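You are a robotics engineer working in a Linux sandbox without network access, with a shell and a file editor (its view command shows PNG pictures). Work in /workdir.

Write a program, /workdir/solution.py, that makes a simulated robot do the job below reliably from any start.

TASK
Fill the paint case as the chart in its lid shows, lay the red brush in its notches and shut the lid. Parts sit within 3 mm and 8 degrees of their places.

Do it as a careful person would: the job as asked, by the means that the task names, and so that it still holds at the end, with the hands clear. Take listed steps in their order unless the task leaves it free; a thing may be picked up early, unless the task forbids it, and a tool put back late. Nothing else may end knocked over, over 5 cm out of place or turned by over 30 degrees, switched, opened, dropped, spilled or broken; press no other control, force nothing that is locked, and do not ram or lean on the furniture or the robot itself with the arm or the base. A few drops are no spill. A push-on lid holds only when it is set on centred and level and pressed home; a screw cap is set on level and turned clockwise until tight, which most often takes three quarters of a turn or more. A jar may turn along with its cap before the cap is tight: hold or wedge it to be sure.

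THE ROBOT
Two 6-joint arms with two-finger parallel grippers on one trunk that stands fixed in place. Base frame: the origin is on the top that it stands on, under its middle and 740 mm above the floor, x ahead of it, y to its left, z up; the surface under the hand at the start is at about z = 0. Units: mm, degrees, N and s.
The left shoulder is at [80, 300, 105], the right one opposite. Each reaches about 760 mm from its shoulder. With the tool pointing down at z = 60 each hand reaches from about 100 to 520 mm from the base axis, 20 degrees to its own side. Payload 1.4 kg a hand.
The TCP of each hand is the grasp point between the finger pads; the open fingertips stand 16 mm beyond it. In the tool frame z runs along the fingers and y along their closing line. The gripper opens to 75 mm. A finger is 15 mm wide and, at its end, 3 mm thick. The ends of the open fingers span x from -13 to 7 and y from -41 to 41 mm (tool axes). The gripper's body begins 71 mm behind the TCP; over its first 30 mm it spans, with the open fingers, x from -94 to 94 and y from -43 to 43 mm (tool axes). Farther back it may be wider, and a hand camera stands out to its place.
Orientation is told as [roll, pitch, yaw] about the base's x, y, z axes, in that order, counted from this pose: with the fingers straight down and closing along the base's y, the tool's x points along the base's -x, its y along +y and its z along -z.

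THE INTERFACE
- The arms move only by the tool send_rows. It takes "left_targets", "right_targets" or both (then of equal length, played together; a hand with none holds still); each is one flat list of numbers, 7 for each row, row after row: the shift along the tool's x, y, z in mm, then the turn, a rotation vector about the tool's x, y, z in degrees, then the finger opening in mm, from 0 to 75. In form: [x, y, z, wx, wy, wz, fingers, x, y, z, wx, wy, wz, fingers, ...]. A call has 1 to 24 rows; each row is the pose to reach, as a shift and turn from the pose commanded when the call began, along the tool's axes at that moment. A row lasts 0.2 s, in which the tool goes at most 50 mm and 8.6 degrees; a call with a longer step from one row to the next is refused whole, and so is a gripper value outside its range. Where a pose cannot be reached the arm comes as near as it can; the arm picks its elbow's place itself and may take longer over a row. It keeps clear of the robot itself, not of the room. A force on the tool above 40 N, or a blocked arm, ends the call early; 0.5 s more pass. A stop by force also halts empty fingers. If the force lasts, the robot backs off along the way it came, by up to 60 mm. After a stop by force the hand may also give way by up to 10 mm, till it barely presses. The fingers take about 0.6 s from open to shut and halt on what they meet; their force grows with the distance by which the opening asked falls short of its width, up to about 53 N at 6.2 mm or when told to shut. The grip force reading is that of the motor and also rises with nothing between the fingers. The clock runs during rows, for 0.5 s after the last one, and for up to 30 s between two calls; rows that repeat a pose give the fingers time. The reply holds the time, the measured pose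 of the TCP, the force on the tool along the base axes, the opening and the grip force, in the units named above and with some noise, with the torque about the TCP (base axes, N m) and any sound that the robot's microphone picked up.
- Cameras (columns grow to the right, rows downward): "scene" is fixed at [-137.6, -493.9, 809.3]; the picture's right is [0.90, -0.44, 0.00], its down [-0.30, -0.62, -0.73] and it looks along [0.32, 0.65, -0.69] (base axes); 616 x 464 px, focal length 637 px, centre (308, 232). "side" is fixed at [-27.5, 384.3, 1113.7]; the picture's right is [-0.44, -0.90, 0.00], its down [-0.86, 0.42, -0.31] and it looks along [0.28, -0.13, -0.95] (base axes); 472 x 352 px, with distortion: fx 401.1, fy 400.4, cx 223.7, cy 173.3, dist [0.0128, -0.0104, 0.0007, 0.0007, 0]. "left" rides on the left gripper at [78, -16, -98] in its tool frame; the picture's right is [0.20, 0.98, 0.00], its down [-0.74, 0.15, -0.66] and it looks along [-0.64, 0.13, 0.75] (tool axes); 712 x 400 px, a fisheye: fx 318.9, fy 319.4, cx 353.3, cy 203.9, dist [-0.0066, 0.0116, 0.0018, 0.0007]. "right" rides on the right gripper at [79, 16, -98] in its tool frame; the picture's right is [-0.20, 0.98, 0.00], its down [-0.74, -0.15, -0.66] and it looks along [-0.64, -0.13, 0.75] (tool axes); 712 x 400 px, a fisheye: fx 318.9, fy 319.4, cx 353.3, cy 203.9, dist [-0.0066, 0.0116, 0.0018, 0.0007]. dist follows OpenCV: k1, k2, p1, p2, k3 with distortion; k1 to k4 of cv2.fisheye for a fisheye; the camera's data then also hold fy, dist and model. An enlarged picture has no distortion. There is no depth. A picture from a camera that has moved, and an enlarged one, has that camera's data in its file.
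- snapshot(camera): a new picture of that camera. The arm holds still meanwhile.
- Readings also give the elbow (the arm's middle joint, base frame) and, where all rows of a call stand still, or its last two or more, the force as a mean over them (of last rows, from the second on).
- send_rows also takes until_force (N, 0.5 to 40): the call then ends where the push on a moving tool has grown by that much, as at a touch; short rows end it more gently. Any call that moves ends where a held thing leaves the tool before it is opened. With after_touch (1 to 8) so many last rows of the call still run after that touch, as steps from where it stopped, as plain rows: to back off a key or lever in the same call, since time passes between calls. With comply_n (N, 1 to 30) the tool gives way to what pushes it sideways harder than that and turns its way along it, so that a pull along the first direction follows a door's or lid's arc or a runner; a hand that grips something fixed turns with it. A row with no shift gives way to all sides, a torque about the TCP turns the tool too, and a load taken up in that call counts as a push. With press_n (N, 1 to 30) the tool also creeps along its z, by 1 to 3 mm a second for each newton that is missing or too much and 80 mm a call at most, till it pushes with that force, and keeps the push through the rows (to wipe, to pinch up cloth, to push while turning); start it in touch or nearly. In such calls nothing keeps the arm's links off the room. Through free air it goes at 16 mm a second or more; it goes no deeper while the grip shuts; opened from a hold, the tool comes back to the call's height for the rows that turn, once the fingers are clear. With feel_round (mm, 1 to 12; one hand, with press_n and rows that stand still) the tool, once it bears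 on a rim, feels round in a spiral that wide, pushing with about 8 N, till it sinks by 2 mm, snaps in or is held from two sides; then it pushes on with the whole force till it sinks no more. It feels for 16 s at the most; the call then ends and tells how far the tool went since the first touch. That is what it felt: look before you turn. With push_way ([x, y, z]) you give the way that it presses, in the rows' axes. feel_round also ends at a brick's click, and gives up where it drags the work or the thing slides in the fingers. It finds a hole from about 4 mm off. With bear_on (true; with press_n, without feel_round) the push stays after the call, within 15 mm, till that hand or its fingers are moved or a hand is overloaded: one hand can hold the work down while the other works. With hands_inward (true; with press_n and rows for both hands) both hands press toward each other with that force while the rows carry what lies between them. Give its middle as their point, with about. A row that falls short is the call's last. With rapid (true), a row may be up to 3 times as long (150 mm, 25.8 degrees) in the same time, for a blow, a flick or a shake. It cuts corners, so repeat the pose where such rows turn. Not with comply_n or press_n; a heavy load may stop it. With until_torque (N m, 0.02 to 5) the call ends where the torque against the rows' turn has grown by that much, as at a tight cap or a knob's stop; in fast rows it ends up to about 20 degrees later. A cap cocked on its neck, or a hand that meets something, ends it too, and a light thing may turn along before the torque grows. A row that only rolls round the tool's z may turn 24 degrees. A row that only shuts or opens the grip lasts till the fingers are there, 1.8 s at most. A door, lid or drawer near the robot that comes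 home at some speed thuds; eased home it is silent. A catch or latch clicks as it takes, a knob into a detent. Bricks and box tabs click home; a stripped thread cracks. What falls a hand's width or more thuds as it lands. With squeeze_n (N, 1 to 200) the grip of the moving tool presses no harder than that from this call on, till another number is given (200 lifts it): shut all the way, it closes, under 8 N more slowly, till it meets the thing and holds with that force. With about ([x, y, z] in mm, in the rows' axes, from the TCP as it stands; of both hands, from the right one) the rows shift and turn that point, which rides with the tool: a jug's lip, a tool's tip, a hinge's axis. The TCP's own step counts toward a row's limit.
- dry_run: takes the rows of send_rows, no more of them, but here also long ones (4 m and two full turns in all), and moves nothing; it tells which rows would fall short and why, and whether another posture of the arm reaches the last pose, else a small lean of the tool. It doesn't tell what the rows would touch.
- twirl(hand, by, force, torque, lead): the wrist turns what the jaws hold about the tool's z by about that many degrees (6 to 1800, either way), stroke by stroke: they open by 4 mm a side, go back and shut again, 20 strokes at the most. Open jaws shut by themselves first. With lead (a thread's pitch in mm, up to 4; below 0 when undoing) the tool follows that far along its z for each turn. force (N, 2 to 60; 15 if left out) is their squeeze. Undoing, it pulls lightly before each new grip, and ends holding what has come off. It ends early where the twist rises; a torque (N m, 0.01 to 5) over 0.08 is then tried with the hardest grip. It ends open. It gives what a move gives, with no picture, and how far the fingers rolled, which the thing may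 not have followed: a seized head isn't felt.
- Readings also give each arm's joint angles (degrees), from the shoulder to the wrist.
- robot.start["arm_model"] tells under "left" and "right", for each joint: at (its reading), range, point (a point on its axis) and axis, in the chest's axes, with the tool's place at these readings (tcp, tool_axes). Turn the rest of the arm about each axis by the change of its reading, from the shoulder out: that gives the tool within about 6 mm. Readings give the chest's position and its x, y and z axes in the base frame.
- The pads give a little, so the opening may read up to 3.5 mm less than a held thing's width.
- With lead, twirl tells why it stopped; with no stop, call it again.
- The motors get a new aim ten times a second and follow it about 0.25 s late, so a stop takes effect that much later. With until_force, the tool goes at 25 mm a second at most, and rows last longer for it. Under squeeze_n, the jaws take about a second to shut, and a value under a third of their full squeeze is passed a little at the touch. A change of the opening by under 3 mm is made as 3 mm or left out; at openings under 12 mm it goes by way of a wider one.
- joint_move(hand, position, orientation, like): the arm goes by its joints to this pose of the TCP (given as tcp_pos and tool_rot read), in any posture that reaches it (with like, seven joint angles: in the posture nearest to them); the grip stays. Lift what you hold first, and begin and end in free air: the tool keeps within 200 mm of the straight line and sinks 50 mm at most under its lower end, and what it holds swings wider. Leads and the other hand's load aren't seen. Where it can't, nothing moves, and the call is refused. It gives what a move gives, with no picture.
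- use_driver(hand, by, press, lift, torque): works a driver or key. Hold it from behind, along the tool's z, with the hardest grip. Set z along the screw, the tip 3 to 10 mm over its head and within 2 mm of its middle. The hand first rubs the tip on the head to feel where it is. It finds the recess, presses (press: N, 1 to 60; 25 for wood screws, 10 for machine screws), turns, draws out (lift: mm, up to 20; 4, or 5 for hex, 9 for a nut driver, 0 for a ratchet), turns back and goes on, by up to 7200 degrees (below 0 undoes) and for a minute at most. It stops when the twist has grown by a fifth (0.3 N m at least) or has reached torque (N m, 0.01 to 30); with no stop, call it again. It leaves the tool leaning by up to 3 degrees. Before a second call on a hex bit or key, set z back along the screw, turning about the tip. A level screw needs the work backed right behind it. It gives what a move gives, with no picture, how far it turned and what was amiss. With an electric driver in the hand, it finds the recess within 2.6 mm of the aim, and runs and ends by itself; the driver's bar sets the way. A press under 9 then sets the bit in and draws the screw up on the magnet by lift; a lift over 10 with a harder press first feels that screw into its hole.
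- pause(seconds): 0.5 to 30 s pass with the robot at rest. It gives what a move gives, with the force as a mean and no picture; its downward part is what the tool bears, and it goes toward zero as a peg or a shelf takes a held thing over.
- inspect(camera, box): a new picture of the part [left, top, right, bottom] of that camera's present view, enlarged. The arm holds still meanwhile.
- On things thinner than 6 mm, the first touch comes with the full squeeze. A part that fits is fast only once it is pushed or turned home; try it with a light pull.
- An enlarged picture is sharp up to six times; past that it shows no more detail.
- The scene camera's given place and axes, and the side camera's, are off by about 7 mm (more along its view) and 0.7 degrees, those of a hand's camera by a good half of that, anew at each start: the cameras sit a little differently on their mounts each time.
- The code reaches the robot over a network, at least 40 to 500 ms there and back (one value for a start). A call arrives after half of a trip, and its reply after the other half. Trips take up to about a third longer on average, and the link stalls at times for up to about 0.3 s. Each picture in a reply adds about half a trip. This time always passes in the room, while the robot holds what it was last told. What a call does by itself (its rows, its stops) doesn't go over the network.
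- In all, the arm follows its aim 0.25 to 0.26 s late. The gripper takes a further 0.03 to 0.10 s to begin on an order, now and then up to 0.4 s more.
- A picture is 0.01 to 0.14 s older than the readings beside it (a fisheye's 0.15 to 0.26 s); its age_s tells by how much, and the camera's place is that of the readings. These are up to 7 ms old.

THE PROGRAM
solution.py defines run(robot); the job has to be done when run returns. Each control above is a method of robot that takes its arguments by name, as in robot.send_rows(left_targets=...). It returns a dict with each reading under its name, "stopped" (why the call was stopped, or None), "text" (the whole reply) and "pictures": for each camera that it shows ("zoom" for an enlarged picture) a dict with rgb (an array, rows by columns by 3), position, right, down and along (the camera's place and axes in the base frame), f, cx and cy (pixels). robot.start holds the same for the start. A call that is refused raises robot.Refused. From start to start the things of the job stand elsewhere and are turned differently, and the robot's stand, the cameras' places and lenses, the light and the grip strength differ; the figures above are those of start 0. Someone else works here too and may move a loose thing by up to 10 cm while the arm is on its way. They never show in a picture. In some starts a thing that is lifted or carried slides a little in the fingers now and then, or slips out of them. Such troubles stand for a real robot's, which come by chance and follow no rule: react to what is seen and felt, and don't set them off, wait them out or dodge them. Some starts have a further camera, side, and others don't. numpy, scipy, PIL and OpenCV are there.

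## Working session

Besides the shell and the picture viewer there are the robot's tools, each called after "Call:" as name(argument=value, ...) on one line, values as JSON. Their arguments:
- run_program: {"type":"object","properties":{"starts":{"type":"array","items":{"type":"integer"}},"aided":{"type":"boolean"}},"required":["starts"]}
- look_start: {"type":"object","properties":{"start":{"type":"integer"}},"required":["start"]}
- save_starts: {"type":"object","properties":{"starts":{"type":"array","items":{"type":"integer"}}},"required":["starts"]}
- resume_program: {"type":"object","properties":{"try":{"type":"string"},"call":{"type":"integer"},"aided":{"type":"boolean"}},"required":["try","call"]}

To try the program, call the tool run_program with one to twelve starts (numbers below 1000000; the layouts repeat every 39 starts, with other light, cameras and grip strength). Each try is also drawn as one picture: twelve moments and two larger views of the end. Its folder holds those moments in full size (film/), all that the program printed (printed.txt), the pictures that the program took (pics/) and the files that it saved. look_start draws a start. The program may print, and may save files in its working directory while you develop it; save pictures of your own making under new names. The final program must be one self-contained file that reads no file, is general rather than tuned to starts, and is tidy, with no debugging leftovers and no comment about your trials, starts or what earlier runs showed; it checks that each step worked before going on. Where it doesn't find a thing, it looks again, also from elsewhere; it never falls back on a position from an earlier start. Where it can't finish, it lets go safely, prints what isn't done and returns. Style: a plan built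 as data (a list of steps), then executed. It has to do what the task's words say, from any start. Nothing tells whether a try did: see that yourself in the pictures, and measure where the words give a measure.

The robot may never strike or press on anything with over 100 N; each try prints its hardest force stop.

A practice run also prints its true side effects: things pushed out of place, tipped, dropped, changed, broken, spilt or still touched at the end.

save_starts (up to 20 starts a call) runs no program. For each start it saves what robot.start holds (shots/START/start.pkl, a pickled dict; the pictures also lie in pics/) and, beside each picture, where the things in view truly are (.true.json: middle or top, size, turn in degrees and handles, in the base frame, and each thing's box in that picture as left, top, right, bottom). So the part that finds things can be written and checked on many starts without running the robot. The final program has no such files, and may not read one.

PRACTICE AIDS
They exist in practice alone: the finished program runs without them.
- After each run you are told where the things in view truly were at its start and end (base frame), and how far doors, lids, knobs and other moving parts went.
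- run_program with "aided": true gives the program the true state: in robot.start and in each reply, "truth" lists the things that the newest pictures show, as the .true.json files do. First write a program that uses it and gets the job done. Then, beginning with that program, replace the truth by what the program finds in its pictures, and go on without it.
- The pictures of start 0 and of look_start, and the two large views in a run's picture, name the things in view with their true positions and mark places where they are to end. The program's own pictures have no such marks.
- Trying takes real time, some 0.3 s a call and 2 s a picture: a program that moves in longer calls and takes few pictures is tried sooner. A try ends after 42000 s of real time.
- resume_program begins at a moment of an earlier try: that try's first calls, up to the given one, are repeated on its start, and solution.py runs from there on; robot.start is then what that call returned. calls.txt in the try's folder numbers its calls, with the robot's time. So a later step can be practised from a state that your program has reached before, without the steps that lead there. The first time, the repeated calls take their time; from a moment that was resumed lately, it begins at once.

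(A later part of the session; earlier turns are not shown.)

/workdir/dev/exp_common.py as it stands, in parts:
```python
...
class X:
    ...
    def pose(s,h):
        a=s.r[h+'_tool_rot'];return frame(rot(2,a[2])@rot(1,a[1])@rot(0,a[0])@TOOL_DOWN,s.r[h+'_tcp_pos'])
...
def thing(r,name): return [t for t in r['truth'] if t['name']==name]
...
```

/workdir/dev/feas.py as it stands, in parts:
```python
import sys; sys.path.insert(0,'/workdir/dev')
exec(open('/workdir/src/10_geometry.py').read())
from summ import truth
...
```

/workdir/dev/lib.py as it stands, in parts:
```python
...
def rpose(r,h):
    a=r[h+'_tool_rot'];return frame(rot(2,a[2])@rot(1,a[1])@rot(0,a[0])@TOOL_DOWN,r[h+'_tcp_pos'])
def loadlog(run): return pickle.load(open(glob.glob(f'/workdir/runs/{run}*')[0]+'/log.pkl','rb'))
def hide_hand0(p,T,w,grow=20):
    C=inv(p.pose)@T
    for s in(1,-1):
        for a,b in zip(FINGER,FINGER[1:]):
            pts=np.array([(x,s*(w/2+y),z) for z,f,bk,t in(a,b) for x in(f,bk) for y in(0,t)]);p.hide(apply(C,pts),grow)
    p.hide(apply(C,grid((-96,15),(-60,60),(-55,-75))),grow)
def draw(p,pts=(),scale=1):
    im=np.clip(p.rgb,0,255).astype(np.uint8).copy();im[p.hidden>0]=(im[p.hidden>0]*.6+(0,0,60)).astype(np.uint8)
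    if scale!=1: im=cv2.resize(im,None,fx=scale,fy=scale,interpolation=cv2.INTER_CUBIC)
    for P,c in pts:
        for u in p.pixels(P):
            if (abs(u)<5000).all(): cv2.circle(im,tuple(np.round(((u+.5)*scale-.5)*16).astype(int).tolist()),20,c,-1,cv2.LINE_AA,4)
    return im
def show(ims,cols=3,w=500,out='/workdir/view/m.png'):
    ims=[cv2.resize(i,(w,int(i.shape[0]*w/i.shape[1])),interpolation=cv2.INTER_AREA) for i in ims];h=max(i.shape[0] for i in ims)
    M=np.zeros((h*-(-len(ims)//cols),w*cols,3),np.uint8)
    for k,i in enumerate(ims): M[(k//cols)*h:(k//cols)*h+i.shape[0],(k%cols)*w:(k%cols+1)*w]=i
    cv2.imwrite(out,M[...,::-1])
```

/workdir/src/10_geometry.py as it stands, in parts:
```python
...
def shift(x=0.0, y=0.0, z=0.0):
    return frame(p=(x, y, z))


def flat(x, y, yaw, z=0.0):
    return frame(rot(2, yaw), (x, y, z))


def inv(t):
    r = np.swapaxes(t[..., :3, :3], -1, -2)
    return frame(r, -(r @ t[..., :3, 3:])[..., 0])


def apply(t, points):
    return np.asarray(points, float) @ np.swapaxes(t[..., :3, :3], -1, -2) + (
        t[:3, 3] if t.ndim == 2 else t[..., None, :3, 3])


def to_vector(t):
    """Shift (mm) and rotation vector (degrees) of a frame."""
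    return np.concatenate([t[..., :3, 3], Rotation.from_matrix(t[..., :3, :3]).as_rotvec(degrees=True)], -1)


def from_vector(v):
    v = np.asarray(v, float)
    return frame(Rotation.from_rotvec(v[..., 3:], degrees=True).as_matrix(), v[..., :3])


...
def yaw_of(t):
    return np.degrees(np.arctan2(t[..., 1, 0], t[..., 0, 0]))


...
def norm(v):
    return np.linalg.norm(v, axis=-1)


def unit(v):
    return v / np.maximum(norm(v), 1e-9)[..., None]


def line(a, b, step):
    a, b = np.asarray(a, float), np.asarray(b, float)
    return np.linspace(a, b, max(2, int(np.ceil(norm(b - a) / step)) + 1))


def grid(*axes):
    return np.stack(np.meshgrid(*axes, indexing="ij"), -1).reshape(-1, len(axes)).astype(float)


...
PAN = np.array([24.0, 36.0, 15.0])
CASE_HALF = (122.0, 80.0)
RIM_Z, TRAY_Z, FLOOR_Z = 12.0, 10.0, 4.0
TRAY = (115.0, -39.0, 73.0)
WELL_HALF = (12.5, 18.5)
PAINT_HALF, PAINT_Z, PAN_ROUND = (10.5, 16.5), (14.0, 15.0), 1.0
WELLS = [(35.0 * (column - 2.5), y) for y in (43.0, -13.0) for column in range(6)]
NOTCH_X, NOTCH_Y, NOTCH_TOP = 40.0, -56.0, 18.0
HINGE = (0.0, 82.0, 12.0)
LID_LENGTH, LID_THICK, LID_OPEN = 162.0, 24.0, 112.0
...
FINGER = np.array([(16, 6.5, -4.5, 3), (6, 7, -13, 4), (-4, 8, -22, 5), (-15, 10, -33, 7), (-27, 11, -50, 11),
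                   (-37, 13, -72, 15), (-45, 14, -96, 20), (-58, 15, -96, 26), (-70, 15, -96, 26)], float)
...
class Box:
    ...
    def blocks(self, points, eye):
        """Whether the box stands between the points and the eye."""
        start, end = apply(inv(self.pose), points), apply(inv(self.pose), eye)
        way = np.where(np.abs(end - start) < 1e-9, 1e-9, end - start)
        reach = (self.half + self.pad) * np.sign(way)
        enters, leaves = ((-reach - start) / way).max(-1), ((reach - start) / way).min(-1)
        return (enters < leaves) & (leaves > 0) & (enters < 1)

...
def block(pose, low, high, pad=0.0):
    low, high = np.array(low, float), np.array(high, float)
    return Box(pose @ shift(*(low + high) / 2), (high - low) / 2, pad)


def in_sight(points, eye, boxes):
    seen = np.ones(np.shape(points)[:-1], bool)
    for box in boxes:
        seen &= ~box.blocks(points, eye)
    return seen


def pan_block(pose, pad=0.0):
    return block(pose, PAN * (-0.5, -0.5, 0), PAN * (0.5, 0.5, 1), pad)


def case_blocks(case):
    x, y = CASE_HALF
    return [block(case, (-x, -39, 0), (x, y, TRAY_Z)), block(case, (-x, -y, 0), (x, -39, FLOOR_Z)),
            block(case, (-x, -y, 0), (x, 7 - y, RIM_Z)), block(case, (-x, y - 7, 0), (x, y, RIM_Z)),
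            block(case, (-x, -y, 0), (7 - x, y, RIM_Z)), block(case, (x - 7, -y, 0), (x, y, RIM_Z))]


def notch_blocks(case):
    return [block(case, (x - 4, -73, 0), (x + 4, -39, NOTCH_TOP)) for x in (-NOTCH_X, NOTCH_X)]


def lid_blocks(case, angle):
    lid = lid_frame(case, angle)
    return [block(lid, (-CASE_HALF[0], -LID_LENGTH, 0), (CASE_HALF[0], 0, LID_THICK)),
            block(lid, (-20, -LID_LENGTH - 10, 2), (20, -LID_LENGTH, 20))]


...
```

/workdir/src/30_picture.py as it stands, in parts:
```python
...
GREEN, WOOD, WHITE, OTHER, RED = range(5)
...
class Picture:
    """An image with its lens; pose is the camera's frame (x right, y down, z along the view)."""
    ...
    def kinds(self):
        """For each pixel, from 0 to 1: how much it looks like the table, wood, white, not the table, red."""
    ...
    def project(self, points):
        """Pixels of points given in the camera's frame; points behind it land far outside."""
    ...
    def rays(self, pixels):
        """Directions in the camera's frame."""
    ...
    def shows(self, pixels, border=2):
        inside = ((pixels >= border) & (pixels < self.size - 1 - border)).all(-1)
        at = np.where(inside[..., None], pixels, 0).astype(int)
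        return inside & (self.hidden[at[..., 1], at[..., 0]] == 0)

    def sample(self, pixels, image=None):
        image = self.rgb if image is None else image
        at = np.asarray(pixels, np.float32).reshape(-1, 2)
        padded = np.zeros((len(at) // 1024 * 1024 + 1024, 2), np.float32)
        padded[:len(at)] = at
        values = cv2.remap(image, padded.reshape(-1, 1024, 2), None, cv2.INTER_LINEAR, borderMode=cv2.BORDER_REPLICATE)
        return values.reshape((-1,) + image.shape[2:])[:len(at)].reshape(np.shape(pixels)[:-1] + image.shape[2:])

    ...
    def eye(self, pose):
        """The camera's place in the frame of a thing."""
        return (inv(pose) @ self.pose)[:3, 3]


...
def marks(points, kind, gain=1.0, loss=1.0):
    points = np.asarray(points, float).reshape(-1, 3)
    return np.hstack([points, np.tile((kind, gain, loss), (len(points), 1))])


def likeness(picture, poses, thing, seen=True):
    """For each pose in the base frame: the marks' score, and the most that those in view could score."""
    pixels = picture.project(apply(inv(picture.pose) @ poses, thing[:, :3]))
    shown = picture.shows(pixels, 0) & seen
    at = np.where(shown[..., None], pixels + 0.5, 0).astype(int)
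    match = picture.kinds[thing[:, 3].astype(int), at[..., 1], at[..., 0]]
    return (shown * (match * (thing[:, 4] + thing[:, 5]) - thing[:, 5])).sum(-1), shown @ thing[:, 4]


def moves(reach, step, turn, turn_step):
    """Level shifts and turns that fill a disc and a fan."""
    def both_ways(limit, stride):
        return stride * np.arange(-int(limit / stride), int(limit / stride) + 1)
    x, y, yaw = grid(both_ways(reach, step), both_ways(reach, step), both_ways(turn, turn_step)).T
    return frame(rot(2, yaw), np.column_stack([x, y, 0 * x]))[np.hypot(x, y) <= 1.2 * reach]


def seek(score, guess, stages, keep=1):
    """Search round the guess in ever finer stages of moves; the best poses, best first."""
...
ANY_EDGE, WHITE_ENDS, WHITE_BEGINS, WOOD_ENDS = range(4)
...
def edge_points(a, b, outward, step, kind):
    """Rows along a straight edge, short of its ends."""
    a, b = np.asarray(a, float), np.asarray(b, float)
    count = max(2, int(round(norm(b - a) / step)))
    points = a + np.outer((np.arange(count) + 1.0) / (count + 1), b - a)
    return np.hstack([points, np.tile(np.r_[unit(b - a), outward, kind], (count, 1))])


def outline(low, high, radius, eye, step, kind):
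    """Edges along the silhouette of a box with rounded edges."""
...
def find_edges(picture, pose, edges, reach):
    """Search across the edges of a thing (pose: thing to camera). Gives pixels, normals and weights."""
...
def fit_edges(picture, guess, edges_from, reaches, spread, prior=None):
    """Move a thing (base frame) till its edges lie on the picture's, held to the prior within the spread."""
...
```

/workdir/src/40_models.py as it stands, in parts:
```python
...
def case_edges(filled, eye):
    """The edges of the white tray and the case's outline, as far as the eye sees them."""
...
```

```bash
cd /workdir && cat > dev/cal_case2.py <<'E'
from lib import *
log=loadlog('009');F=pickle.load(open('/workdir/dev/fit6.pkl','rb'))
names=['hx','hy','floor','row1','side','front','back','rimz','casex','casefront','tablez','farbevel','footout','rimtop']
def deriv(E,eye):
    D=np.zeros((len(names),len(E),3));o=E[:,6:9];well=(abs(E[:,0])<101)&(E[:,1]>-33)&(E[:,1]<63)&(E[:,9]==1);tr=~well&(E[:,9]==1);rim=E[:,9]==3
    far=((eye-E[:,:3])*o).sum(1)>0;Z=np.array([0,0,1.]);Y=np.array([0,1.,0]);foot=abs(E[:,2]-FLOOR_Z)<.01
    m=lambda k:k[:,None]
    D[0]=-o*m(well&(abs(o[:,0])>.9));D[1]=-o*m(well&(abs(o[:,1])>.9));D[2]=Z*m(foot&~rim);D[3]=Y*m(well&(E[:,1]<15))
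    D[4]=o*m(tr&(abs(o[:,0])>.9));D[5]=Y*m(tr&(o[:,1]<-.9));D[6]=Y*m(tr&(o[:,1]>.9));D[7]=Z*m(tr&(abs(E[:,2]-RIM_Z)<.01))
    D[8]=np.sign(E[:,:1])*(1,0,0)*m(rim&(abs(E[:,4])>.9));D[9]=Y*m(rim&(abs(E[:,3])>.9));D[10]=Z*m(rim&(E[:,2]<6));D[11]=-Z*m(well&far&~foot);D[13]=Z*m(rim&(E[:,2]>6))
    return D
v=np.zeros(len(names));poses=[];pics=[]
for i in range(14):
    p=Picture(log[i]['pic']);P,T,case,cam=F[i];hide_hand0(p,T,75);pics.append(p);poses.append(P)
for it in range(5):
    data=[]
    for p,P in zip(pics,poses):
        eye=inv(P)[:3,3];E=case_edges([],eye);D=deriv(E,eye);E2=E.copy();E2[:,:3]+=np.tensordot(v,D,1)
        found,n,w=find_edges(p,P,E2,5 if it<2 else 3);ok=w>.3;data.append((E[ok],D[:,ok],found[ok],n[ok],w[ok]))
    def res(x):
        return np.concatenate([((p.project(apply(P@from_vector(x[len(v)+6*k:len(v)+6*k+6]),E[:,:3]+np.tensordot(x[:len(v)],D,1)))-f)*n).sum(1)*w for k,(p,P,(E,D,f,n,w)) in enumerate(zip(pics,poses,data))]+[x[:len(v)]*.1])
    s=least_squares(res,np.r_[v,np.zeros(6*len(pics))],loss='cauchy',f_scale=1 if it<2 else .5,max_nfev=12);v=s.x[:len(v)]
    poses=[P@from_vector(s.x[len(v)+6*k:len(v)+6*k+6]) for k,P in enumerate(poses)]
    print(dict(zip(names,np.round(v,2).tolist())),np.percentile(abs(s.fun),[50,80,90]))
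show([draw(p,[(apply(p.pose@P,E[:,:3]+np.tensordot(v,D,1)),(255,0,0))]) for p,P,(E,D,*_) in list(zip(pics,poses,data))[:10:3]],2,712)
E
cd dev && python3 cal_case2.py
```

```text
{'hx': -0.04, 'hy': -0.03, 'floor': 0.96, 'row1': 0.01, 'side': -0.14, 'front': 0.1, 'back': 0.87, 'rimz': -1.91, 'casex': -0.01, 'casefront': 1.18, 'tablez': -1.08, 'farbevel': 0.18, 'footout': 0.0, 'rimtop': -1.47} [0.16 0.39 0.75]
{'hx': -0.03, 'hy': -0.03, 'floor': 0.95, 'row1': 0.01, 'side': -0.12, 'front': 0.13, 'back': 0.86, 'rimz': -1.94, 'casex': 0.01, 'casefront': 1.19, 'tablez': -1.07, 'farbevel': 0.2, 'footout': -0.0, 'rimtop': -1.49} [0.16 0.42 1.09]
{'hx': -0.04, 'hy': -0.04, 'floor': 0.91, 'row1': 0.01, 'side': -0.15, 'front': 0.08, 'back': 0.88, 'rimz': -1.97, 'casex': 0.01, 'casefront': 1.13, 'tablez': -1.06, 'farbevel': 0.15, 'footout': -0.0, 'rimtop': -1.52} [0.14 0.35 0.62]
{'hx': -0.04, 'hy': -0.04, 'floor': 0.91, 'row1': 0.01, 'side': -0.15, 'front': 0.08, 'back': 0.88, 'rimz': -1.97, 'casex': 0.01, 'casefront': 1.13, 'tablez': -1.06, 'farbevel': 0.15, 'footout': 0.0, 'rimtop': -1.52} [0.13 0.35 0.6 ]
{'hx': -0.04, 'hy': -0.04, 'floor': 0.91, 'row1': 0.01, 'side': -0.15, 'front': 0.08, 'back': 0.88, 'rimz': -1.97, 'casex': 0.01, 'casefront': 1.13, 'tablez': -1.06, 'farbevel': 0.15, 'footout': 0.0, 'rimtop': -1.52} [0.13 0.35 0.6 ]
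```

```bash
cd /workdir && python3 - <<'E'
s=open('src/10_geometry.py').read()
s=s.replace('RIM_Z, TRAY_Z, FLOOR_Z = 12.0, 10.0, 4.0','TRAY_Z, FLOOR_Z = 9.0, 4.0').replace('TRAY = (115.0, -39.0, 73.0)','TRAY = (115.0, -40.0, 73.0)').replace('for y in (43.0, -13.0)','for y in (42.0, -14.0)').replace('40.0, -56.0, 18.0','40.0, -57.0, 18.0')
a=s.index('def case_blocks');b=s.index('def notch_blocks')
s=s[:a]+'''def case_blocks(case):
    (x, y), (side, front, back) = CASE_HALF, TRAY
    return [block(case, (-x, front, 0), (x, y, TRAY_Z)), block(case, (-x, -y, 0), (x, front, FLOOR_Z)),
            block(case, (-x, -y, 0), (x, -back, TRAY_Z)),
            block(case, (-x, -y, 0), (-side, y, TRAY_Z)), block(case, (side, -y, 0), (x, y, TRAY_Z))]


'''+s[b:]
s=s.replace('(x + 4, -39, NOTCH_TOP)','(x + 4, -40, NOTCH_TOP)')
open('src/10_geometry.py','w').write(s)
s=open('src/30_picture.py').read()
a=s.index('def likeness');b=s.index('def moves')
s=s[:a]+'''def likeness(picture, poses, thing, solids=()):
    """For each pose in the base frame: the marks' score, and the most that those in view could score."""
    pixels = picture.project(apply(inv(picture.pose) @ poses, thing[:, :3]))
    shown = picture.shows(pixels, 0) & in_sight(thing[:, :3], picture.eye(poses)[..., None, :], solids)
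    at = np.where(shown[..., None], pixels + 0.5, 0).astype(int)
    match = picture.kinds[thing[:, 3].astype(int), at[..., 1], at[..., 0]]
    return (shown * (match * (thing[:, 4] + thing[:, 5]) - thing[:, 5])).sum(-1), shown @ thing[:, 4]


'''+s[b:]
s=s.replace('return (inv(pose) @ self.pose)[:3, 3]','return (inv(pose) @ self.pose)[..., :3, 3]')
s=s.replace('seen = np.ones(np.shape(points)[:-1], bool)','XX')
open('src/30_picture.py','w').write(s)
s=open('src/10_geometry.py').read()
s=s.replace('''    seen = np.ones(np.shape(points)[:-1], bool)
    for box in boxes:
        seen &= ~box.blocks(points, eye)''','''    seen = np.ones(np.shape(points)[:-1], bool)
    for box in boxes:
        seen = seen & ~box.blocks(points, eye)''')
s=s.replace('''def grid(*axes):''','''def loop(half_x, half_y, z, step):
    """Points round a rectangle."""
    corners = np.array([(-half_x, -half_y, z), (half_x, -half_y, z), (half_x, half_y, z), (-half_x, half_y, z)])
    sides = [line(a, b, step) for a, b in zip(corners, np.roll(corners, -1, 0))]
    return np.vstack([(side[1:] + side[:-1]) / 2 for side in sides])


def grid(*axes):''')
open('src/10_geometry.py','w').write(s)
E
cat > src/40_models.py <<'E'


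# ---------------------------------------------------------------------------
# How the things look
# ---------------------------------------------------------------------------

HERE = np.eye(4)
PAN_MARKS = np.vstack([
    marks(grid((-8, 0, 8), (-14, -5, 5, 14), (15.2,)), OTHER),
    marks([loop(12.1, 18.1, z, 10) for z in (3, 10)], WHITE),
    marks([loop(16, 22, z, 12) for z in (0, 15)], GREEN, 0.4, 0.4)])
PAN_SOLID = [pan_block(HERE)]


def pan_edges(eye):
    x, y = PAINT_HALF
    return np.vstack([outline((-x, -y, PAINT_Z[0]), (x, y, PAINT_Z[1]), 0.0, eye, 1.5, WHITE_BEGINS),
                      outline((-PAN[0] / 2, -PAN[1] / 2, 0), (PAN[0] / 2, PAN[1] / 2, PAINT_Z[0]), PAN_ROUND,
                              eye, 1.5, ANY_EDGE)])


def seated_blocks(filled, pad):
    return [pan_block(shift(*WELLS[k], FLOOR_Z), pad) for k in filled]


def well_edges(x, y):
    """The upper edges of a well's four walls."""
    half = np.r_[WELL_HALF, 0]
    rows = []
    for inward in np.array([(1, 0, 0), (-1, 0, 0), (0, 1, 0), (0, -1, 0)]):
        middle, along = (x, y, TRAY_Z) - inward * half, np.cross(inward, (0, 0, 1)) * half
        rows.append(edge_points(middle - along, middle + along, inward, 4, WHITE_ENDS))
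    return np.vstack(rows)


WELL_EDGES = [well_edges(*well) for well in WELLS]


def case_edges(filled, eye):
    """The edges of the white tray and the case's outline, as far as the eye sees them."""
    rows = []
    for k in set(range(len(WELLS))) - set(filled):
        top, foot = WELL_EDGES[k].copy(), WELL_EDGES[k].copy()
        top[:, 2] -= 0.15 * (((eye - top[:, :3]) * top[:, 6:9]).sum(1) > 0)
        foot[:, 2] = FLOOR_Z
        mouth = foot[:, :3] + (eye - foot[:, :3]) * (TRAY_Z - FLOOR_Z) / (eye[2] - FLOOR_Z)
        rows += [top, foot[(np.abs(mouth[:, :2] - WELLS[k]) < np.subtract(WELL_HALF, 0.8)).all(1)]]
    side, front, back = TRAY
    rows += [edge_points((s * side, front, TRAY_Z), (s * side, back, TRAY_Z), (s, 0, 0), 4, WHITE_ENDS) for s in (-1, 1)]
    rows.append(edge_points((-side, back, TRAY_Z), (side, back, TRAY_Z), (0, 1, 0), 4, WHITE_ENDS))
    z = FLOOR_Z if eye[1] < front else TRAY_Z
    rows.append(edge_points((-side, front, z), (side, front, z), (0, -1, 0), 4, WHITE_ENDS))
    rim = outline((-CASE_HALF[0], -CASE_HALF[1], TRAY_Z - 11), (*CASE_HALF, TRAY_Z + 0.5), 1.0, eye, 8, WOOD_ENDS)
    edges = np.vstack(rows + [rim[rim[:, 1] < CASE_HALF[1] - 5]])
    covers = seated_blocks(filled, 1.5) + [Box(b.pose, b.half, 1.5) for b in notch_blocks(HERE)]
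    return edges[in_sight(edges[:, :3], eye, covers + lid_blocks(HERE, LID_OPEN))]
E
cat > dev/cal_pan.py <<'E'
from lib import *
log=loadlog('011');out=[];ims=[]
for i,l in enumerate(log):
    if l['tag'] not in('near','at','shut','lifted'): continue
    r=l['r'];p=Picture(l['pic']);T=rpose(r,'right');hide_hand0(p,T,r['right_width'],6)
    t=min([t for t in r['truth'] if t['name']=='paint pan'],key=lambda t:norm(np.array(t['centre'])-T[:3,3]))
    G=flat(*t['centre'][:2],t['yaw'],t['centre'][2]-7.5);t0=time.time()
    G2=seek(lambda P:likeness(p,P,PAN_MARKS,PAN_SOLID)[0],G,[moves(16,3,10,10),moves(3,1,6,3)])[0]
    f=fit_edges(p,G2,pan_edges,(16,10,6,4,3,2,2),[5,5,5,4,4,4])
    print(i,l['tag'],likeness(p,G2,PAN_MARKS,PAN_SOLID),int(f.found),f.shown,to_vector(inv(G)@f.pose),np.sqrt(np.diag(f.covariance)),'%.2f'%(time.time()-t0))
    E=pan_edges(p.eye(f.pose));c=p.pixels(apply(f.pose,[(0,0,10)]))[0].astype(int).clip(160,550)
    ims.append(draw(p,[(apply(f.pose,E[:,:3]),(255,0,0))],2)[2*c[1]-320:2*c[1]+320,2*c[0]-320:2*c[0]+320]);out.append((i,inv(p.pose)@f.pose))
pickle.dump(out,open('/workdir/dev/pan11.pkl','wb'));show(ims,4,380)
E
cd dev && python3 cal_pan.py
```

```text
1 near (np.float64(17.925527894496916), np.float64(29.60000000000001)) 114 164 [-1.03 -1.16  2.56 -2.04  0.93  1.64] [0.11 0.08 0.15 0.36 0.18 0.2 ] 0.25
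2 at (np.float64(17.29866072535515), np.float64(29.60000000000001)) 123 164 [-0.62 -1.17  1.46 -3.16  2.33  0.96] [0.14 0.07 0.15 0.31 0.17 0.23] 0.12
3 shut (np.float64(15.769239020347595), np.float64(25.600000000000005)) 82 108 [-0.42 -0.2   1.46 -2.14  2.01  1.58] [0.22 0.19 0.24 0.69 0.21 0.55] 0.12
4 lifted (np.float64(20.547460699081427), np.float64(25.800000000000004)) 98 110 [-1.06 -0.18  2.33 -0.53  2.1   2.65] [0.15 0.13 0.17 0.51 0.17 0.39] 0.23
12 near (np.float64(33.12079005241394), np.float64(34.800000000000004)) 160 164 [-6.35  5.81  2.29  2.22 -0.88  0.48] [0.04 0.13 0.13 0.14 0.16 0.09] 0.21
13 at (np.float64(32.2408350944519), np.float64(34.800000000000004)) 148 164 [-6.34  5.18  2.09  1.92 -0.84  0.53] [0.03 0.12 0.11 0.13 0.15 0.09] 0.23
14 shut (np.float64(25.0), np.float64(26.600000000000005)) 88 106 [-6.22  4.74  2.06  1.67 -0.73  1.1 ] [0.05 0.16 0.14 0.14 0.21 0.16] 0.20
15 lifted (np.float64(24.87004024982452), np.float64(27.600000000000005)) 92 107 [-7.1   5.37  2.78  1.68 -0.6   0.94] [0.05 0.16 0.14 0.14 0.19 0.15] 0.22
23 near (np.float64(31.855765247344976), np.float64(34.800000000000004)) 122 164 [ 0.17 -8.97  0.59 -0.9   3.02  1.32] [0.13 0.04 0.09 0.15 0.15 0.16] 0.21
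24 at (np.float64(30.800000000000004), np.float64(33.2)) 120 157 [ 0.5  -9.31  0.61 -0.84  3.05  1.42] [0.14 0.04 0.09 0.14 0.14 0.17] 0.22
25 shut (np.float64(23.67478351593018), np.float64(26.400000000000006)) 92 130 [ 0.23 -9.19  1.68 -0.7   1.55  1.  ] [0.17 0.07 0.11 0.25 0.14 0.32] 0.20
26 lifted (np.float64(24.422350478172305), np.float64(30.400000000000006)) 92 126 [ 0.1  -9.43  2.12 -0.62  3.04  1.26] [0.16 0.06 0.1  0.24 0.14 0.3 ] 0.21
```

View /workdir/view/m.png

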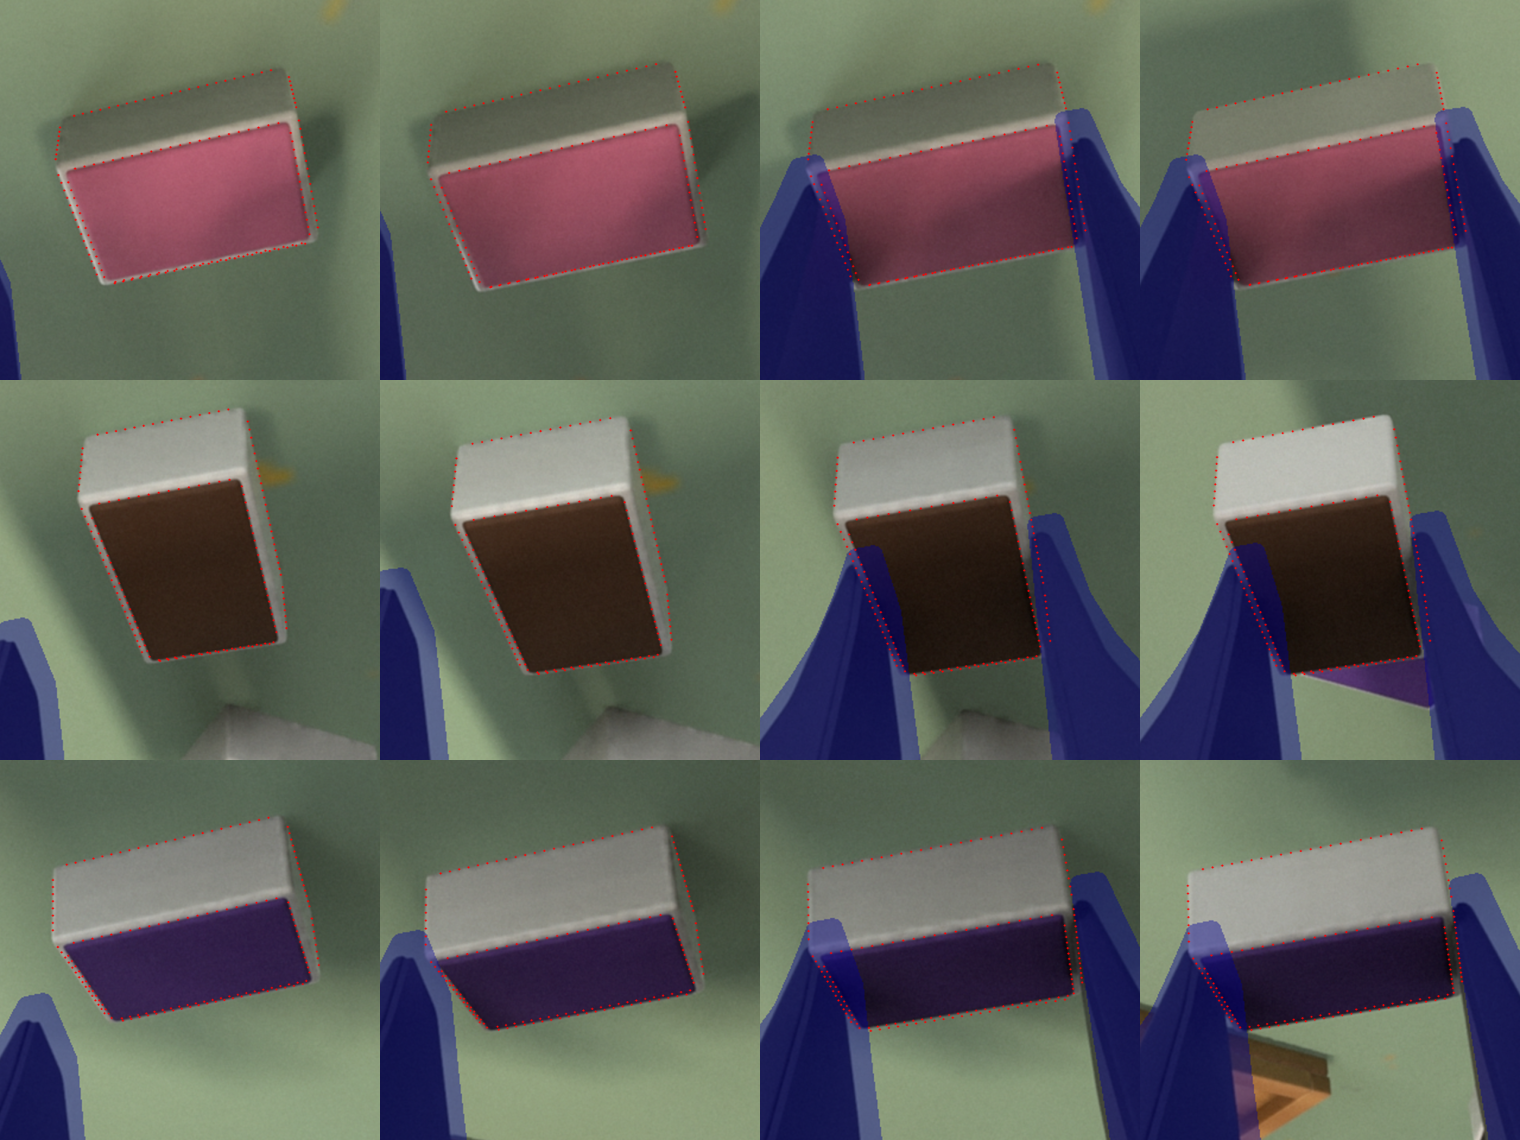

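```bash
cd /workdir && cat > dev/cal_pan2.py <<'E'
from lib import *
import lib
log=loadlog('011');F=pickle.load(open('/workdir/dev/pan11.pkl','rb'))
def model(v,eye):
    x,y=v[0],v[0]+6
    return np.vstack([outline((-x,-y,v[1]),(x,y,v[2]),0.0,eye,1.5,WHITE_BEGINS),outline((-12,-18,0),(12,18,v[3]),v[4],eye,1.5,ANY_EDGE)])
def deriv(v,eye):
    E=model(v,eye);D=[]
    for k in range(len(v)):
        for h in(1e-3,-1e-3):
            E2=model(v+np.eye(len(v))[k]*h,eye)
            if len(E2)==len(E): D.append((E2-E)[:,:3]/h);break
    return E,np.array(D)
pics=[];poses=[]
for i,P in F:
    l=log[i];r=l['r'];p=Picture(l['pic']);T=rpose(r,'right')
    if l['tag'] in('near','at'): pics.append(p);poses.append(P)
for i in (10,21,32,11,22):
    l=log[i];r=l['r'];p=Picture(l['pic']);T=rpose(r,'right');hide_hand0(p,T,r['right_width'],6)
    for t in r['truth']:
        if t['name']=='paint pan' and t['centre'][2]<9:
            G=flat(*t['centre'][:2],t['yaw'],t['centre'][2]-7.5)
            if p.shows(p.pixels(pan_block(G).corners()),20).all() and norm(p.eye(G))<260:
                G2=seek(lambda P:likeness(p,P,PAN_MARKS,PAN_SOLID)[0],G,[moves(20,3,10,10),moves(3,1,6,3)])[0]
                f=fit_edges(p,G2,pan_edges,(10,6,4,3,2,2),[5,5,5,4,4,4]);print(i,f.found,f.shown)
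                if f.share>.6: pics.append(p);poses.append(inv(p.pose)@f.pose)
v=np.array([10.52,14,15,14.03,1.03])
for it in range(5):
    data=[]
    for p,P in zip(pics,poses):
        E,D=deriv(v,inv(P)[:3,3]);found,n,w=find_edges(p,P,E,3);ok=w>.3;data.append((E[ok],D[:,ok],found[ok],n[ok],w[ok]))
    def res(x):
        return np.concatenate([((p.project(apply(P@from_vector(x[len(v)+6*k:len(v)+6*k+6]),E[:,:3]+np.tensordot(x[:len(v)],D,1)))-f)*n).sum(1)*w for k,(p,P,(E,D,f,n,w)) in enumerate(zip(pics,poses,data))]+[x[:len(v)]*.1])
    s=least_squares(res,np.zeros(len(v)+6*len(pics)),loss='cauchy',f_scale=1 if it<2 else .5,max_nfev=12);v=v+s.x[:len(v)]
    poses=[P@from_vector(s.x[len(v)+6*k:len(v)+6*k+6]) for k,P in enumerate(poses)]
    print(v,np.percentile(abs(s.fun),[50,80,90]),np.sqrt(np.diag(np.linalg.inv(s.jac.T@s.jac))[:5]))
ims=[]
for p,P in list(zip(pics,poses))[:6]:
    E=model(v,inv(P)[:3,3]);c=p.project(apply(P,[(0,0,10)]))[0].astype(int).clip(130,580)
    ims.append(draw(p,[(apply(p.pose@P,E[:,:3]),(255,0,0))],3)[3*c[1]-390:3*c[1]+390,3*c[0]-390:3*c[0]+390])
show([ims[k] for k in(0,3)],2,780)
E
cd dev && python3 cal_pan2.py
```

```text
11 147.23805 164
[10.68 14.34 14.46 14.03  1.08] [0.2  0.54 0.76] [0.03 0.12 0.1  0.16 0.19]
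[10.68 14.34 14.46 14.02  1.08] [0.19 0.53 0.77] [0.03 0.12 0.1  0.16 0.19]
[10.66 14.2  14.5  14.03  0.94] [0.16 0.44 0.8 ] [0.04 0.15 0.12 0.18 0.22]
[10.66 14.15 14.51 14.03  0.91] [0.16 0.42 0.79] [0.04 0.14 0.11 0.18 0.21]
[10.66 14.12 14.52 14.04  0.88] [0.15 0.4  0.76] [0.04 0.13 0.11 0.18 0.21]
```

```bash
cd /workdir && sed -i 's/^PAINT_HALF, PAINT_Z, PAN_ROUND = .*/PAINT_HALF, PAINT_Z, PAN_ROUND = (10.66, 16.66), (14.05, 14.5), 0.9/' src/10_geometry.py && cd dev && python3 - <<'E'
from lib import *
log=loadlog('007');print([(i,l['tag'],l['cam']) for i,l in enumerate(log)])
ims=[]
L=[l for l in log if l['tag'] in('t75','t25')][:2]+[loadlog('011')[11]]
for l in L:
    p=Picture(l['pic']);h=l['cam'];T=rpose(l['r'],h);w=l['r'][h+'_width'];print(h,w,p.focal,to_vector(inv(T)@p.pose))
    for s in(1,-1):
        P=apply(T,[(x,s*(w/2+y),z) for z,f,b,t in FINGER[:5] for x in(f,b) for y in(0,t)]);c=p.pixels(apply(T,[(3,s*w/2,2)]))[0].astype(int)
        im=draw(p,[(P,(255,0,0))],2);im=np.pad(np.clip(im*1.5,0,255).astype(np.uint8),((400,400),(400,400),(0,0)));ims.append(im[2*c[1]+150:2*c[1]+650,2*c[0]+150:2*c[0]+650])
show(ims,3,500)
E
```

```text
Traceback (most recent call last):
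  File "<stdin>", line 2, in <module>
TypeError: tuple indices must be integers or slices, not str
```

```bash
cd /workdir/dev && python3 - <<'E'
from lib import *
log=loadlog('007');print([[type(a).__name__ if not isinstance(a,str) else a for a in l] for l in log])
l=log[-1];print([list(a)[:30] for a in l if isinstance(a,dict)])
E
```

```text
[['side', 'dict'], ['side', 'dict'], ['side', 'dict'], ['side', 'dict'], ['side', 'dict'], ['f75', 'dict'], ['t75', 'dict'], ['f50', 'dict'], ['t50', 'dict'], ['f25', 'dict'], ['t25', 'dict'], ['f0', 'dict'], ['t0', 'dict']]
[['stopped', 'text', '2.59 times; it has an f, cx and cy of its own', 'pictures']]
```

```bash
cd /workdir/dev && python3 - <<'E'
from lib import *
ims=[]
L=[loadlog('011')[11],loadlog('011')[0],loadlog('009')[38]]
for l in L:
    p=Picture(l['pic']);h=l['cam'];T=rpose(l['r'],h);w=l['r'][h+'_width'];print(h,w,p.focal,to_vector(inv(T)@p.pose))
for s in(1,-1):
  for l in L:
    p=Picture(l['pic']);h=l['cam'];T=rpose(l['r'],h);w=l['r'][h+'_width'];k=int(round(2400/p.focal[0]))
    P=apply(T,[(x,s*(w/2+y),z) for z,f,b,t in FINGER[:5] for x in(f,b) for y in(0,t)]);c=p.pixels(apply(T,[(3,s*w/2,2)]))[0].astype(int)
    im=draw(p,[(P,(255,0,0))],k);im=np.pad(np.clip(im*1.5,0,255).astype(np.uint8),((400,400),(400,400),(0,0)));ims.append(im[k*c[1]+150:k*c[1]+650,k*c[0]+150:k*c[0]+650])
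show(ims,3,500)
E
```

```text
right 59.7 [794.8 794.8] [ 79.66  15.3  -97.85 -29.51 -36.41  96.8 ]
right 60.1 [794.8 794.8] [ 77.38  16.65 -97.95 -29.51 -36.13  96.87]
right 75.0 [488.7 488.7] [ 79.24  17.27 -97.91 -29.44 -36.21  96.92]
```

View /workdir/view/m.png

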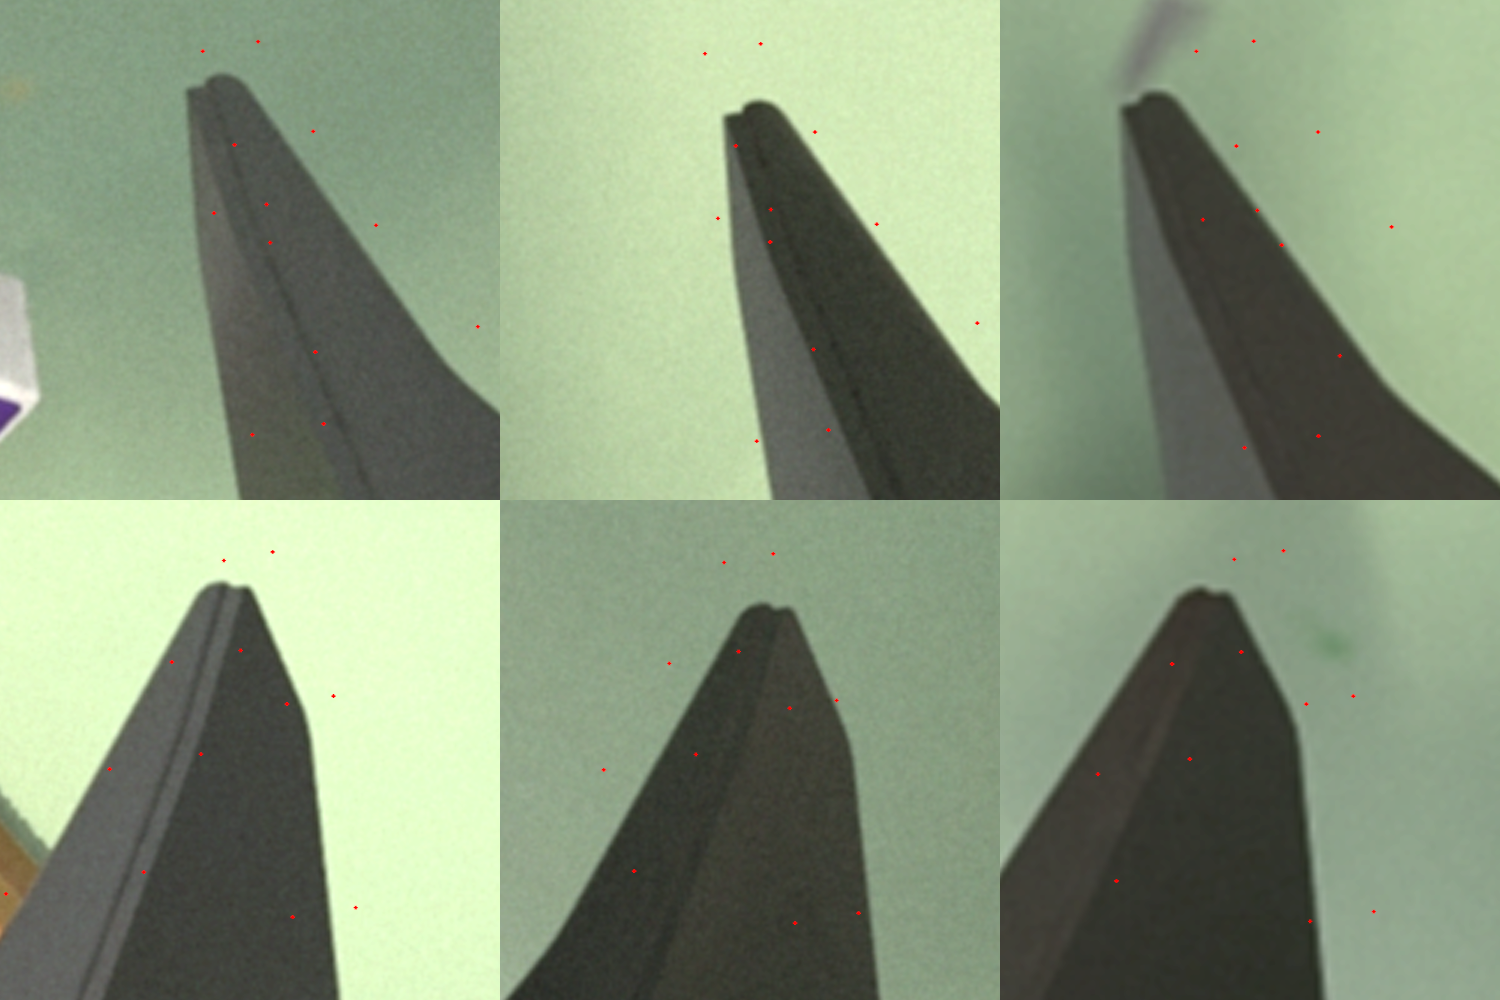

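```bash
cd /workdir/dev && python3 - <<'E'
from lib import *
def apex(p,T,w,s):
    c=p.pixels(apply(T,[(6.5,s*(w/2+1.5),16)]))[0];d=unit(c-p.pixels(apply(T,[(8,s*(w/2+3),0)]))[0])
    R=int(p.focal[0]*.07);k=4
    g=grid(np.arange(-R,R,.25),np.arange(-R,R,.25))+c;v=p.sample(g)[:,1].reshape(8*R,8*R)
    lo,hi=np.percentile(v,[8,60]);dark=v<(lo+hi)/2
    lab,n=ndimage.label(dark);back=np.argmin(norm(g-(c-d*R*.8)));m=(lab==lab.ravel()[back]).ravel()
    if not dark.ravel()[back]: return None
    e=g[m]@d;return g[m][e>e.max()-.4*p.focal[0]/320].mean(0)
rows=[]
for n in range(39):
    s=pickle.load(open(f'/workdir/shots/{n}/start.pkl','rb'))
    for h in ('right',):
        p=Picture(s['pictures'][h]);T=rpose(s,h);w=s[h+'_width'];A=[apex(p,T,w,k) for k in(1,-1)]
        if any(a is None for a in A): continue
        M=inv(T)@p.pose;r=unit(p.rays(np.array(A)))@M[:3,:3].T;P=np.array([(6.5,k*(w/2+1.5),16) for k in(1,-1)])
        N=[np.eye(3)-np.outer(a,a) for a in r];o=np.linalg.solve(sum(N),sum(a@b for a,b in zip(N,P)))
        rows.append(np.r_[n,to_vector(M),o,p.focal[0]])
R=np.array(rows);print(R[:14]);print(np.median(R,0));print(1.48*np.median(abs(R-np.median(R,0)),0))
for run in('009','011'):
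  for l in loadlog(run)[:14:2]: print(run,to_vector(inv(rpose(l['r'],'right'))@Picture(l['pic']).pose), yaw_of(rpose(l['r'],'right')).round())
E
```

```text
[[   0.     79.48   17.89  -97.63  -29.57  -36.3    96.81   74.43   13.83  -96.96  318.9 ]
 [   2.     79.64   17.54  -97.56  -29.49  -36.3    96.82   76.25   17.   -102.58  318.9 ]
 [   5.     80.2    15.92  -98.11  -29.43  -36.22   96.86   83.19   17.93 -101.81  318.9 ]
 [   6.     77.82   17.27  -97.81  -29.48  -36.21   96.95   78.77   18.8   -95.63  318.9 ]
 [  12.     77.14   15.64  -97.72  -29.68  -36.26   96.87   75.97   15.53  -92.41  318.9 ]
 [  16.     79.77   15.02  -97.87  -29.45  -36.26   96.89   82.13   17.36 -102.16  318.9 ]
 [  17.     79.5    17.8   -97.8   -29.52  -36.36   96.89   79.96   17.64 -100.25  318.9 ]
 [  19.     79.62   14.93  -97.78  -29.55  -36.28   96.75   76.79   16.54  -98.46  318.9 ]
 [  22.     79.85   14.92  -97.71  -29.38  -36.33   96.74   78.45   15.44  -97.83  318.9 ]
 [  25.     78.98   18.17  -98.09  -29.55  -36.24   96.82   79.73   19.48  -99.19  318.9 ]
 [  26.     79.44   15.6   -98.    -29.4   -36.27   96.89   71.     17.85  -93.29  318.9 ]
 [  36.     79.64   15.12  -97.63  -29.45  -36.3    96.8    80.33   14.38  -97.55  318.9 ]]
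[ 16.5   79.56  15.78 -97.79 -29.49 -36.28  96.84  78.61  17.18 -98.14 318.9 ]
[13.32  0.24  1.26  0.18  0.09  0.03  0.07  3.09  1.75  3.42  0.  ]
009 [ 77.7   15.37 -97.79 -29.56 -36.3   96.84] -88.0
009 [ 79.33  17.39 -97.73 -29.51 -36.25  96.86] 110.0
009 [ 78.17  17.45 -97.17 -29.59 -36.53  96.94] -180.0
009 [ 79.07  17.69 -97.86 -29.48 -36.25  96.9 ] 125.0
009 [ 79.12  17.15 -97.81 -29.46 -36.22  96.87] 111.0
009 [ 78.81  17.4  -97.83 -29.46 -36.2   96.94] 122.0
009 [ 77.66  15.75 -97.73 -29.57 -36.29  96.89] -106.0
011 [ 77.38  16.65 -97.95 -29.51 -36.13  96.87] 125.0
011 [ 77.1   16.65 -97.83 -29.57 -36.15  96.87] 125.0
011 [ 77.15  16.85 -98.13 -29.51 -36.13  96.9 ] 125.0
011 [ 79.62  14.77 -97.84 -29.56 -36.36  96.83] -91.0
011 [ 79.51  14.89 -97.7  -29.52 -36.34  96.88] -91.0
011 [ 79.21  15.   -97.92 -29.49 -36.34  96.85] -91.0
011 [ 79.18  15.01 -98.13 -29.46 -36.33  96.86] -93.0
```

```bash
cd /workdir/dev && cat > cal_finger.py <<'E'
from lib import *
M0=from_vector([78.5,16.2,-97.8,-29.5,-36.28,96.85])
data=[]
for t,r in loadlog('007'):
    if t[0] in 'ft' and t[1:] in('75','50'): data.append((0,Picture(r['pictures']['zoom']),float(t[1:])))
L=loadlog('009');data+=[(1,Picture(L[i]['pic']),75.) for i in(38,39,40)]
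L=loadlog('011');data+=[(2,Picture(L[i]['pic']),L[i]['r']['right_width']) for i in(0,1,11,12,23,24)]
off=np.array([(-2.5,-.7,5.4),(.3,2.6,2.2),(3,0,0)]);
Z=np.array([15,10,5,-5,-15,-20.]);v=np.r_[np.interp(-Z,-FINGER[:,0],FINGER[:,1]),np.interp(-Z,-FINGER[:,0],FINGER[:,3]),np.interp(-Z,-FINGER[:,0],FINGER[:,2]),0]
n=len(Z)
def edges(v,w):
    rows=[]
    for s in(1,-1):
        A=np.column_stack([v[:n],s*(w/2+v[n:2*n]),Z]);B=np.column_stack([v[2*n:3*n],np.full(n,s*w/2),Z])
        for k in range(n-1):
            for P,o in((A,(1,s,0)),(B,(-1,-s,0))):
                f=(np.arange(6)[:,None]+.5)/6;rows.append(np.hstack([P[k]+f*(P[k+1]-P[k]),np.tile(np.r_[unit(P[k+1]-P[k]),o,0],(6,1))]))
        f=(np.arange(6)[:,None]+.5)/6;a,b=np.array([4,s*w/2,16]),np.array([v[2*n]+2,s*w/2,16+v[-1]])
        rows.append(np.hstack([a+f*(b-a),np.tile(np.r_[unit(b-a),0,-s,0,0],(6,1))]))
        a,b=np.array([6.5,s*(w/2+1.2),16]),np.array([6.5,s*(w/2+2),16]);rows.append(np.hstack([a+f*(b-a),np.tile(np.r_[unit(b-a),1,0,1,0],(6,1))]))
    return np.vstack(rows)
for it,reach in enumerate((25,16,10,6,4,3,3)):
    D=[]
    for g,p,w in data:
        P=inv(shift(*off[g])@M0);found,nn,wt=find_edges(p,P,edges(v,w),reach*max(1,p.focal[0]/800));D.append((found,nn,np.nan_to_num(wt)))
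    def res(x):
        o=x[:9].reshape(3,3);return np.concatenate([((p.project(apply(inv(shift(*o[g])@M0),edges(x[9:],w)[:,:3]))-f)*nn).sum(1)*wt*min(1,800/p.focal[0]) for (g,p,w),(f,nn,wt) in zip(data,D)]+[(x[9:]-v)*(3 if it<2 else .3)])
    s=least_squares(res,np.r_[off.ravel(),v],loss='cauchy',f_scale=max(.5,reach/4),max_nfev=15);off=s.x[:9].reshape(3,3);v=s.x[9:]
print(off,v[:-1].reshape(3,-1),v[-1],np.percentile(abs(s.fun),[50,80,90]))
ims=[]
for s_ in(1,-1):
  for g,p,w in(data[1],data[4],data[9]):
    p.pose=shift(*off[g])@M0;k=max(1,int(round(2400/p.focal[0])));c=p.pixels([(3,s_*w/2,2)])[0].astype(int)
    im=draw(p,[(edges(v,w)[:,:3],(255,0,0))],k);im=np.pad(np.clip(im*1.5,0,255).astype(np.uint8),((400,400),(400,400),(0,0)));ims.append(im[k*c[1]+150:k*c[1]+650,k*c[0]+150:k*c[0]+650])
show(ims,3,400)
E
python3 cal_finger.py
```

```text
[[-4.33 -0.77  7.04]
 [ 3.17  5.4  -0.46]
 [ 1.5   0.26  1.58]] [[  7.16   7.01   7.07   6.86   8.06   7.6 ]
 [  2.54   3.62   4.45   6.3    7.62  10.41]
 [ -4.93  -9.25 -14.02 -21.34 -27.92 -31.39]] -0.23710314437308747 [0.29 0.84 1.32]
```

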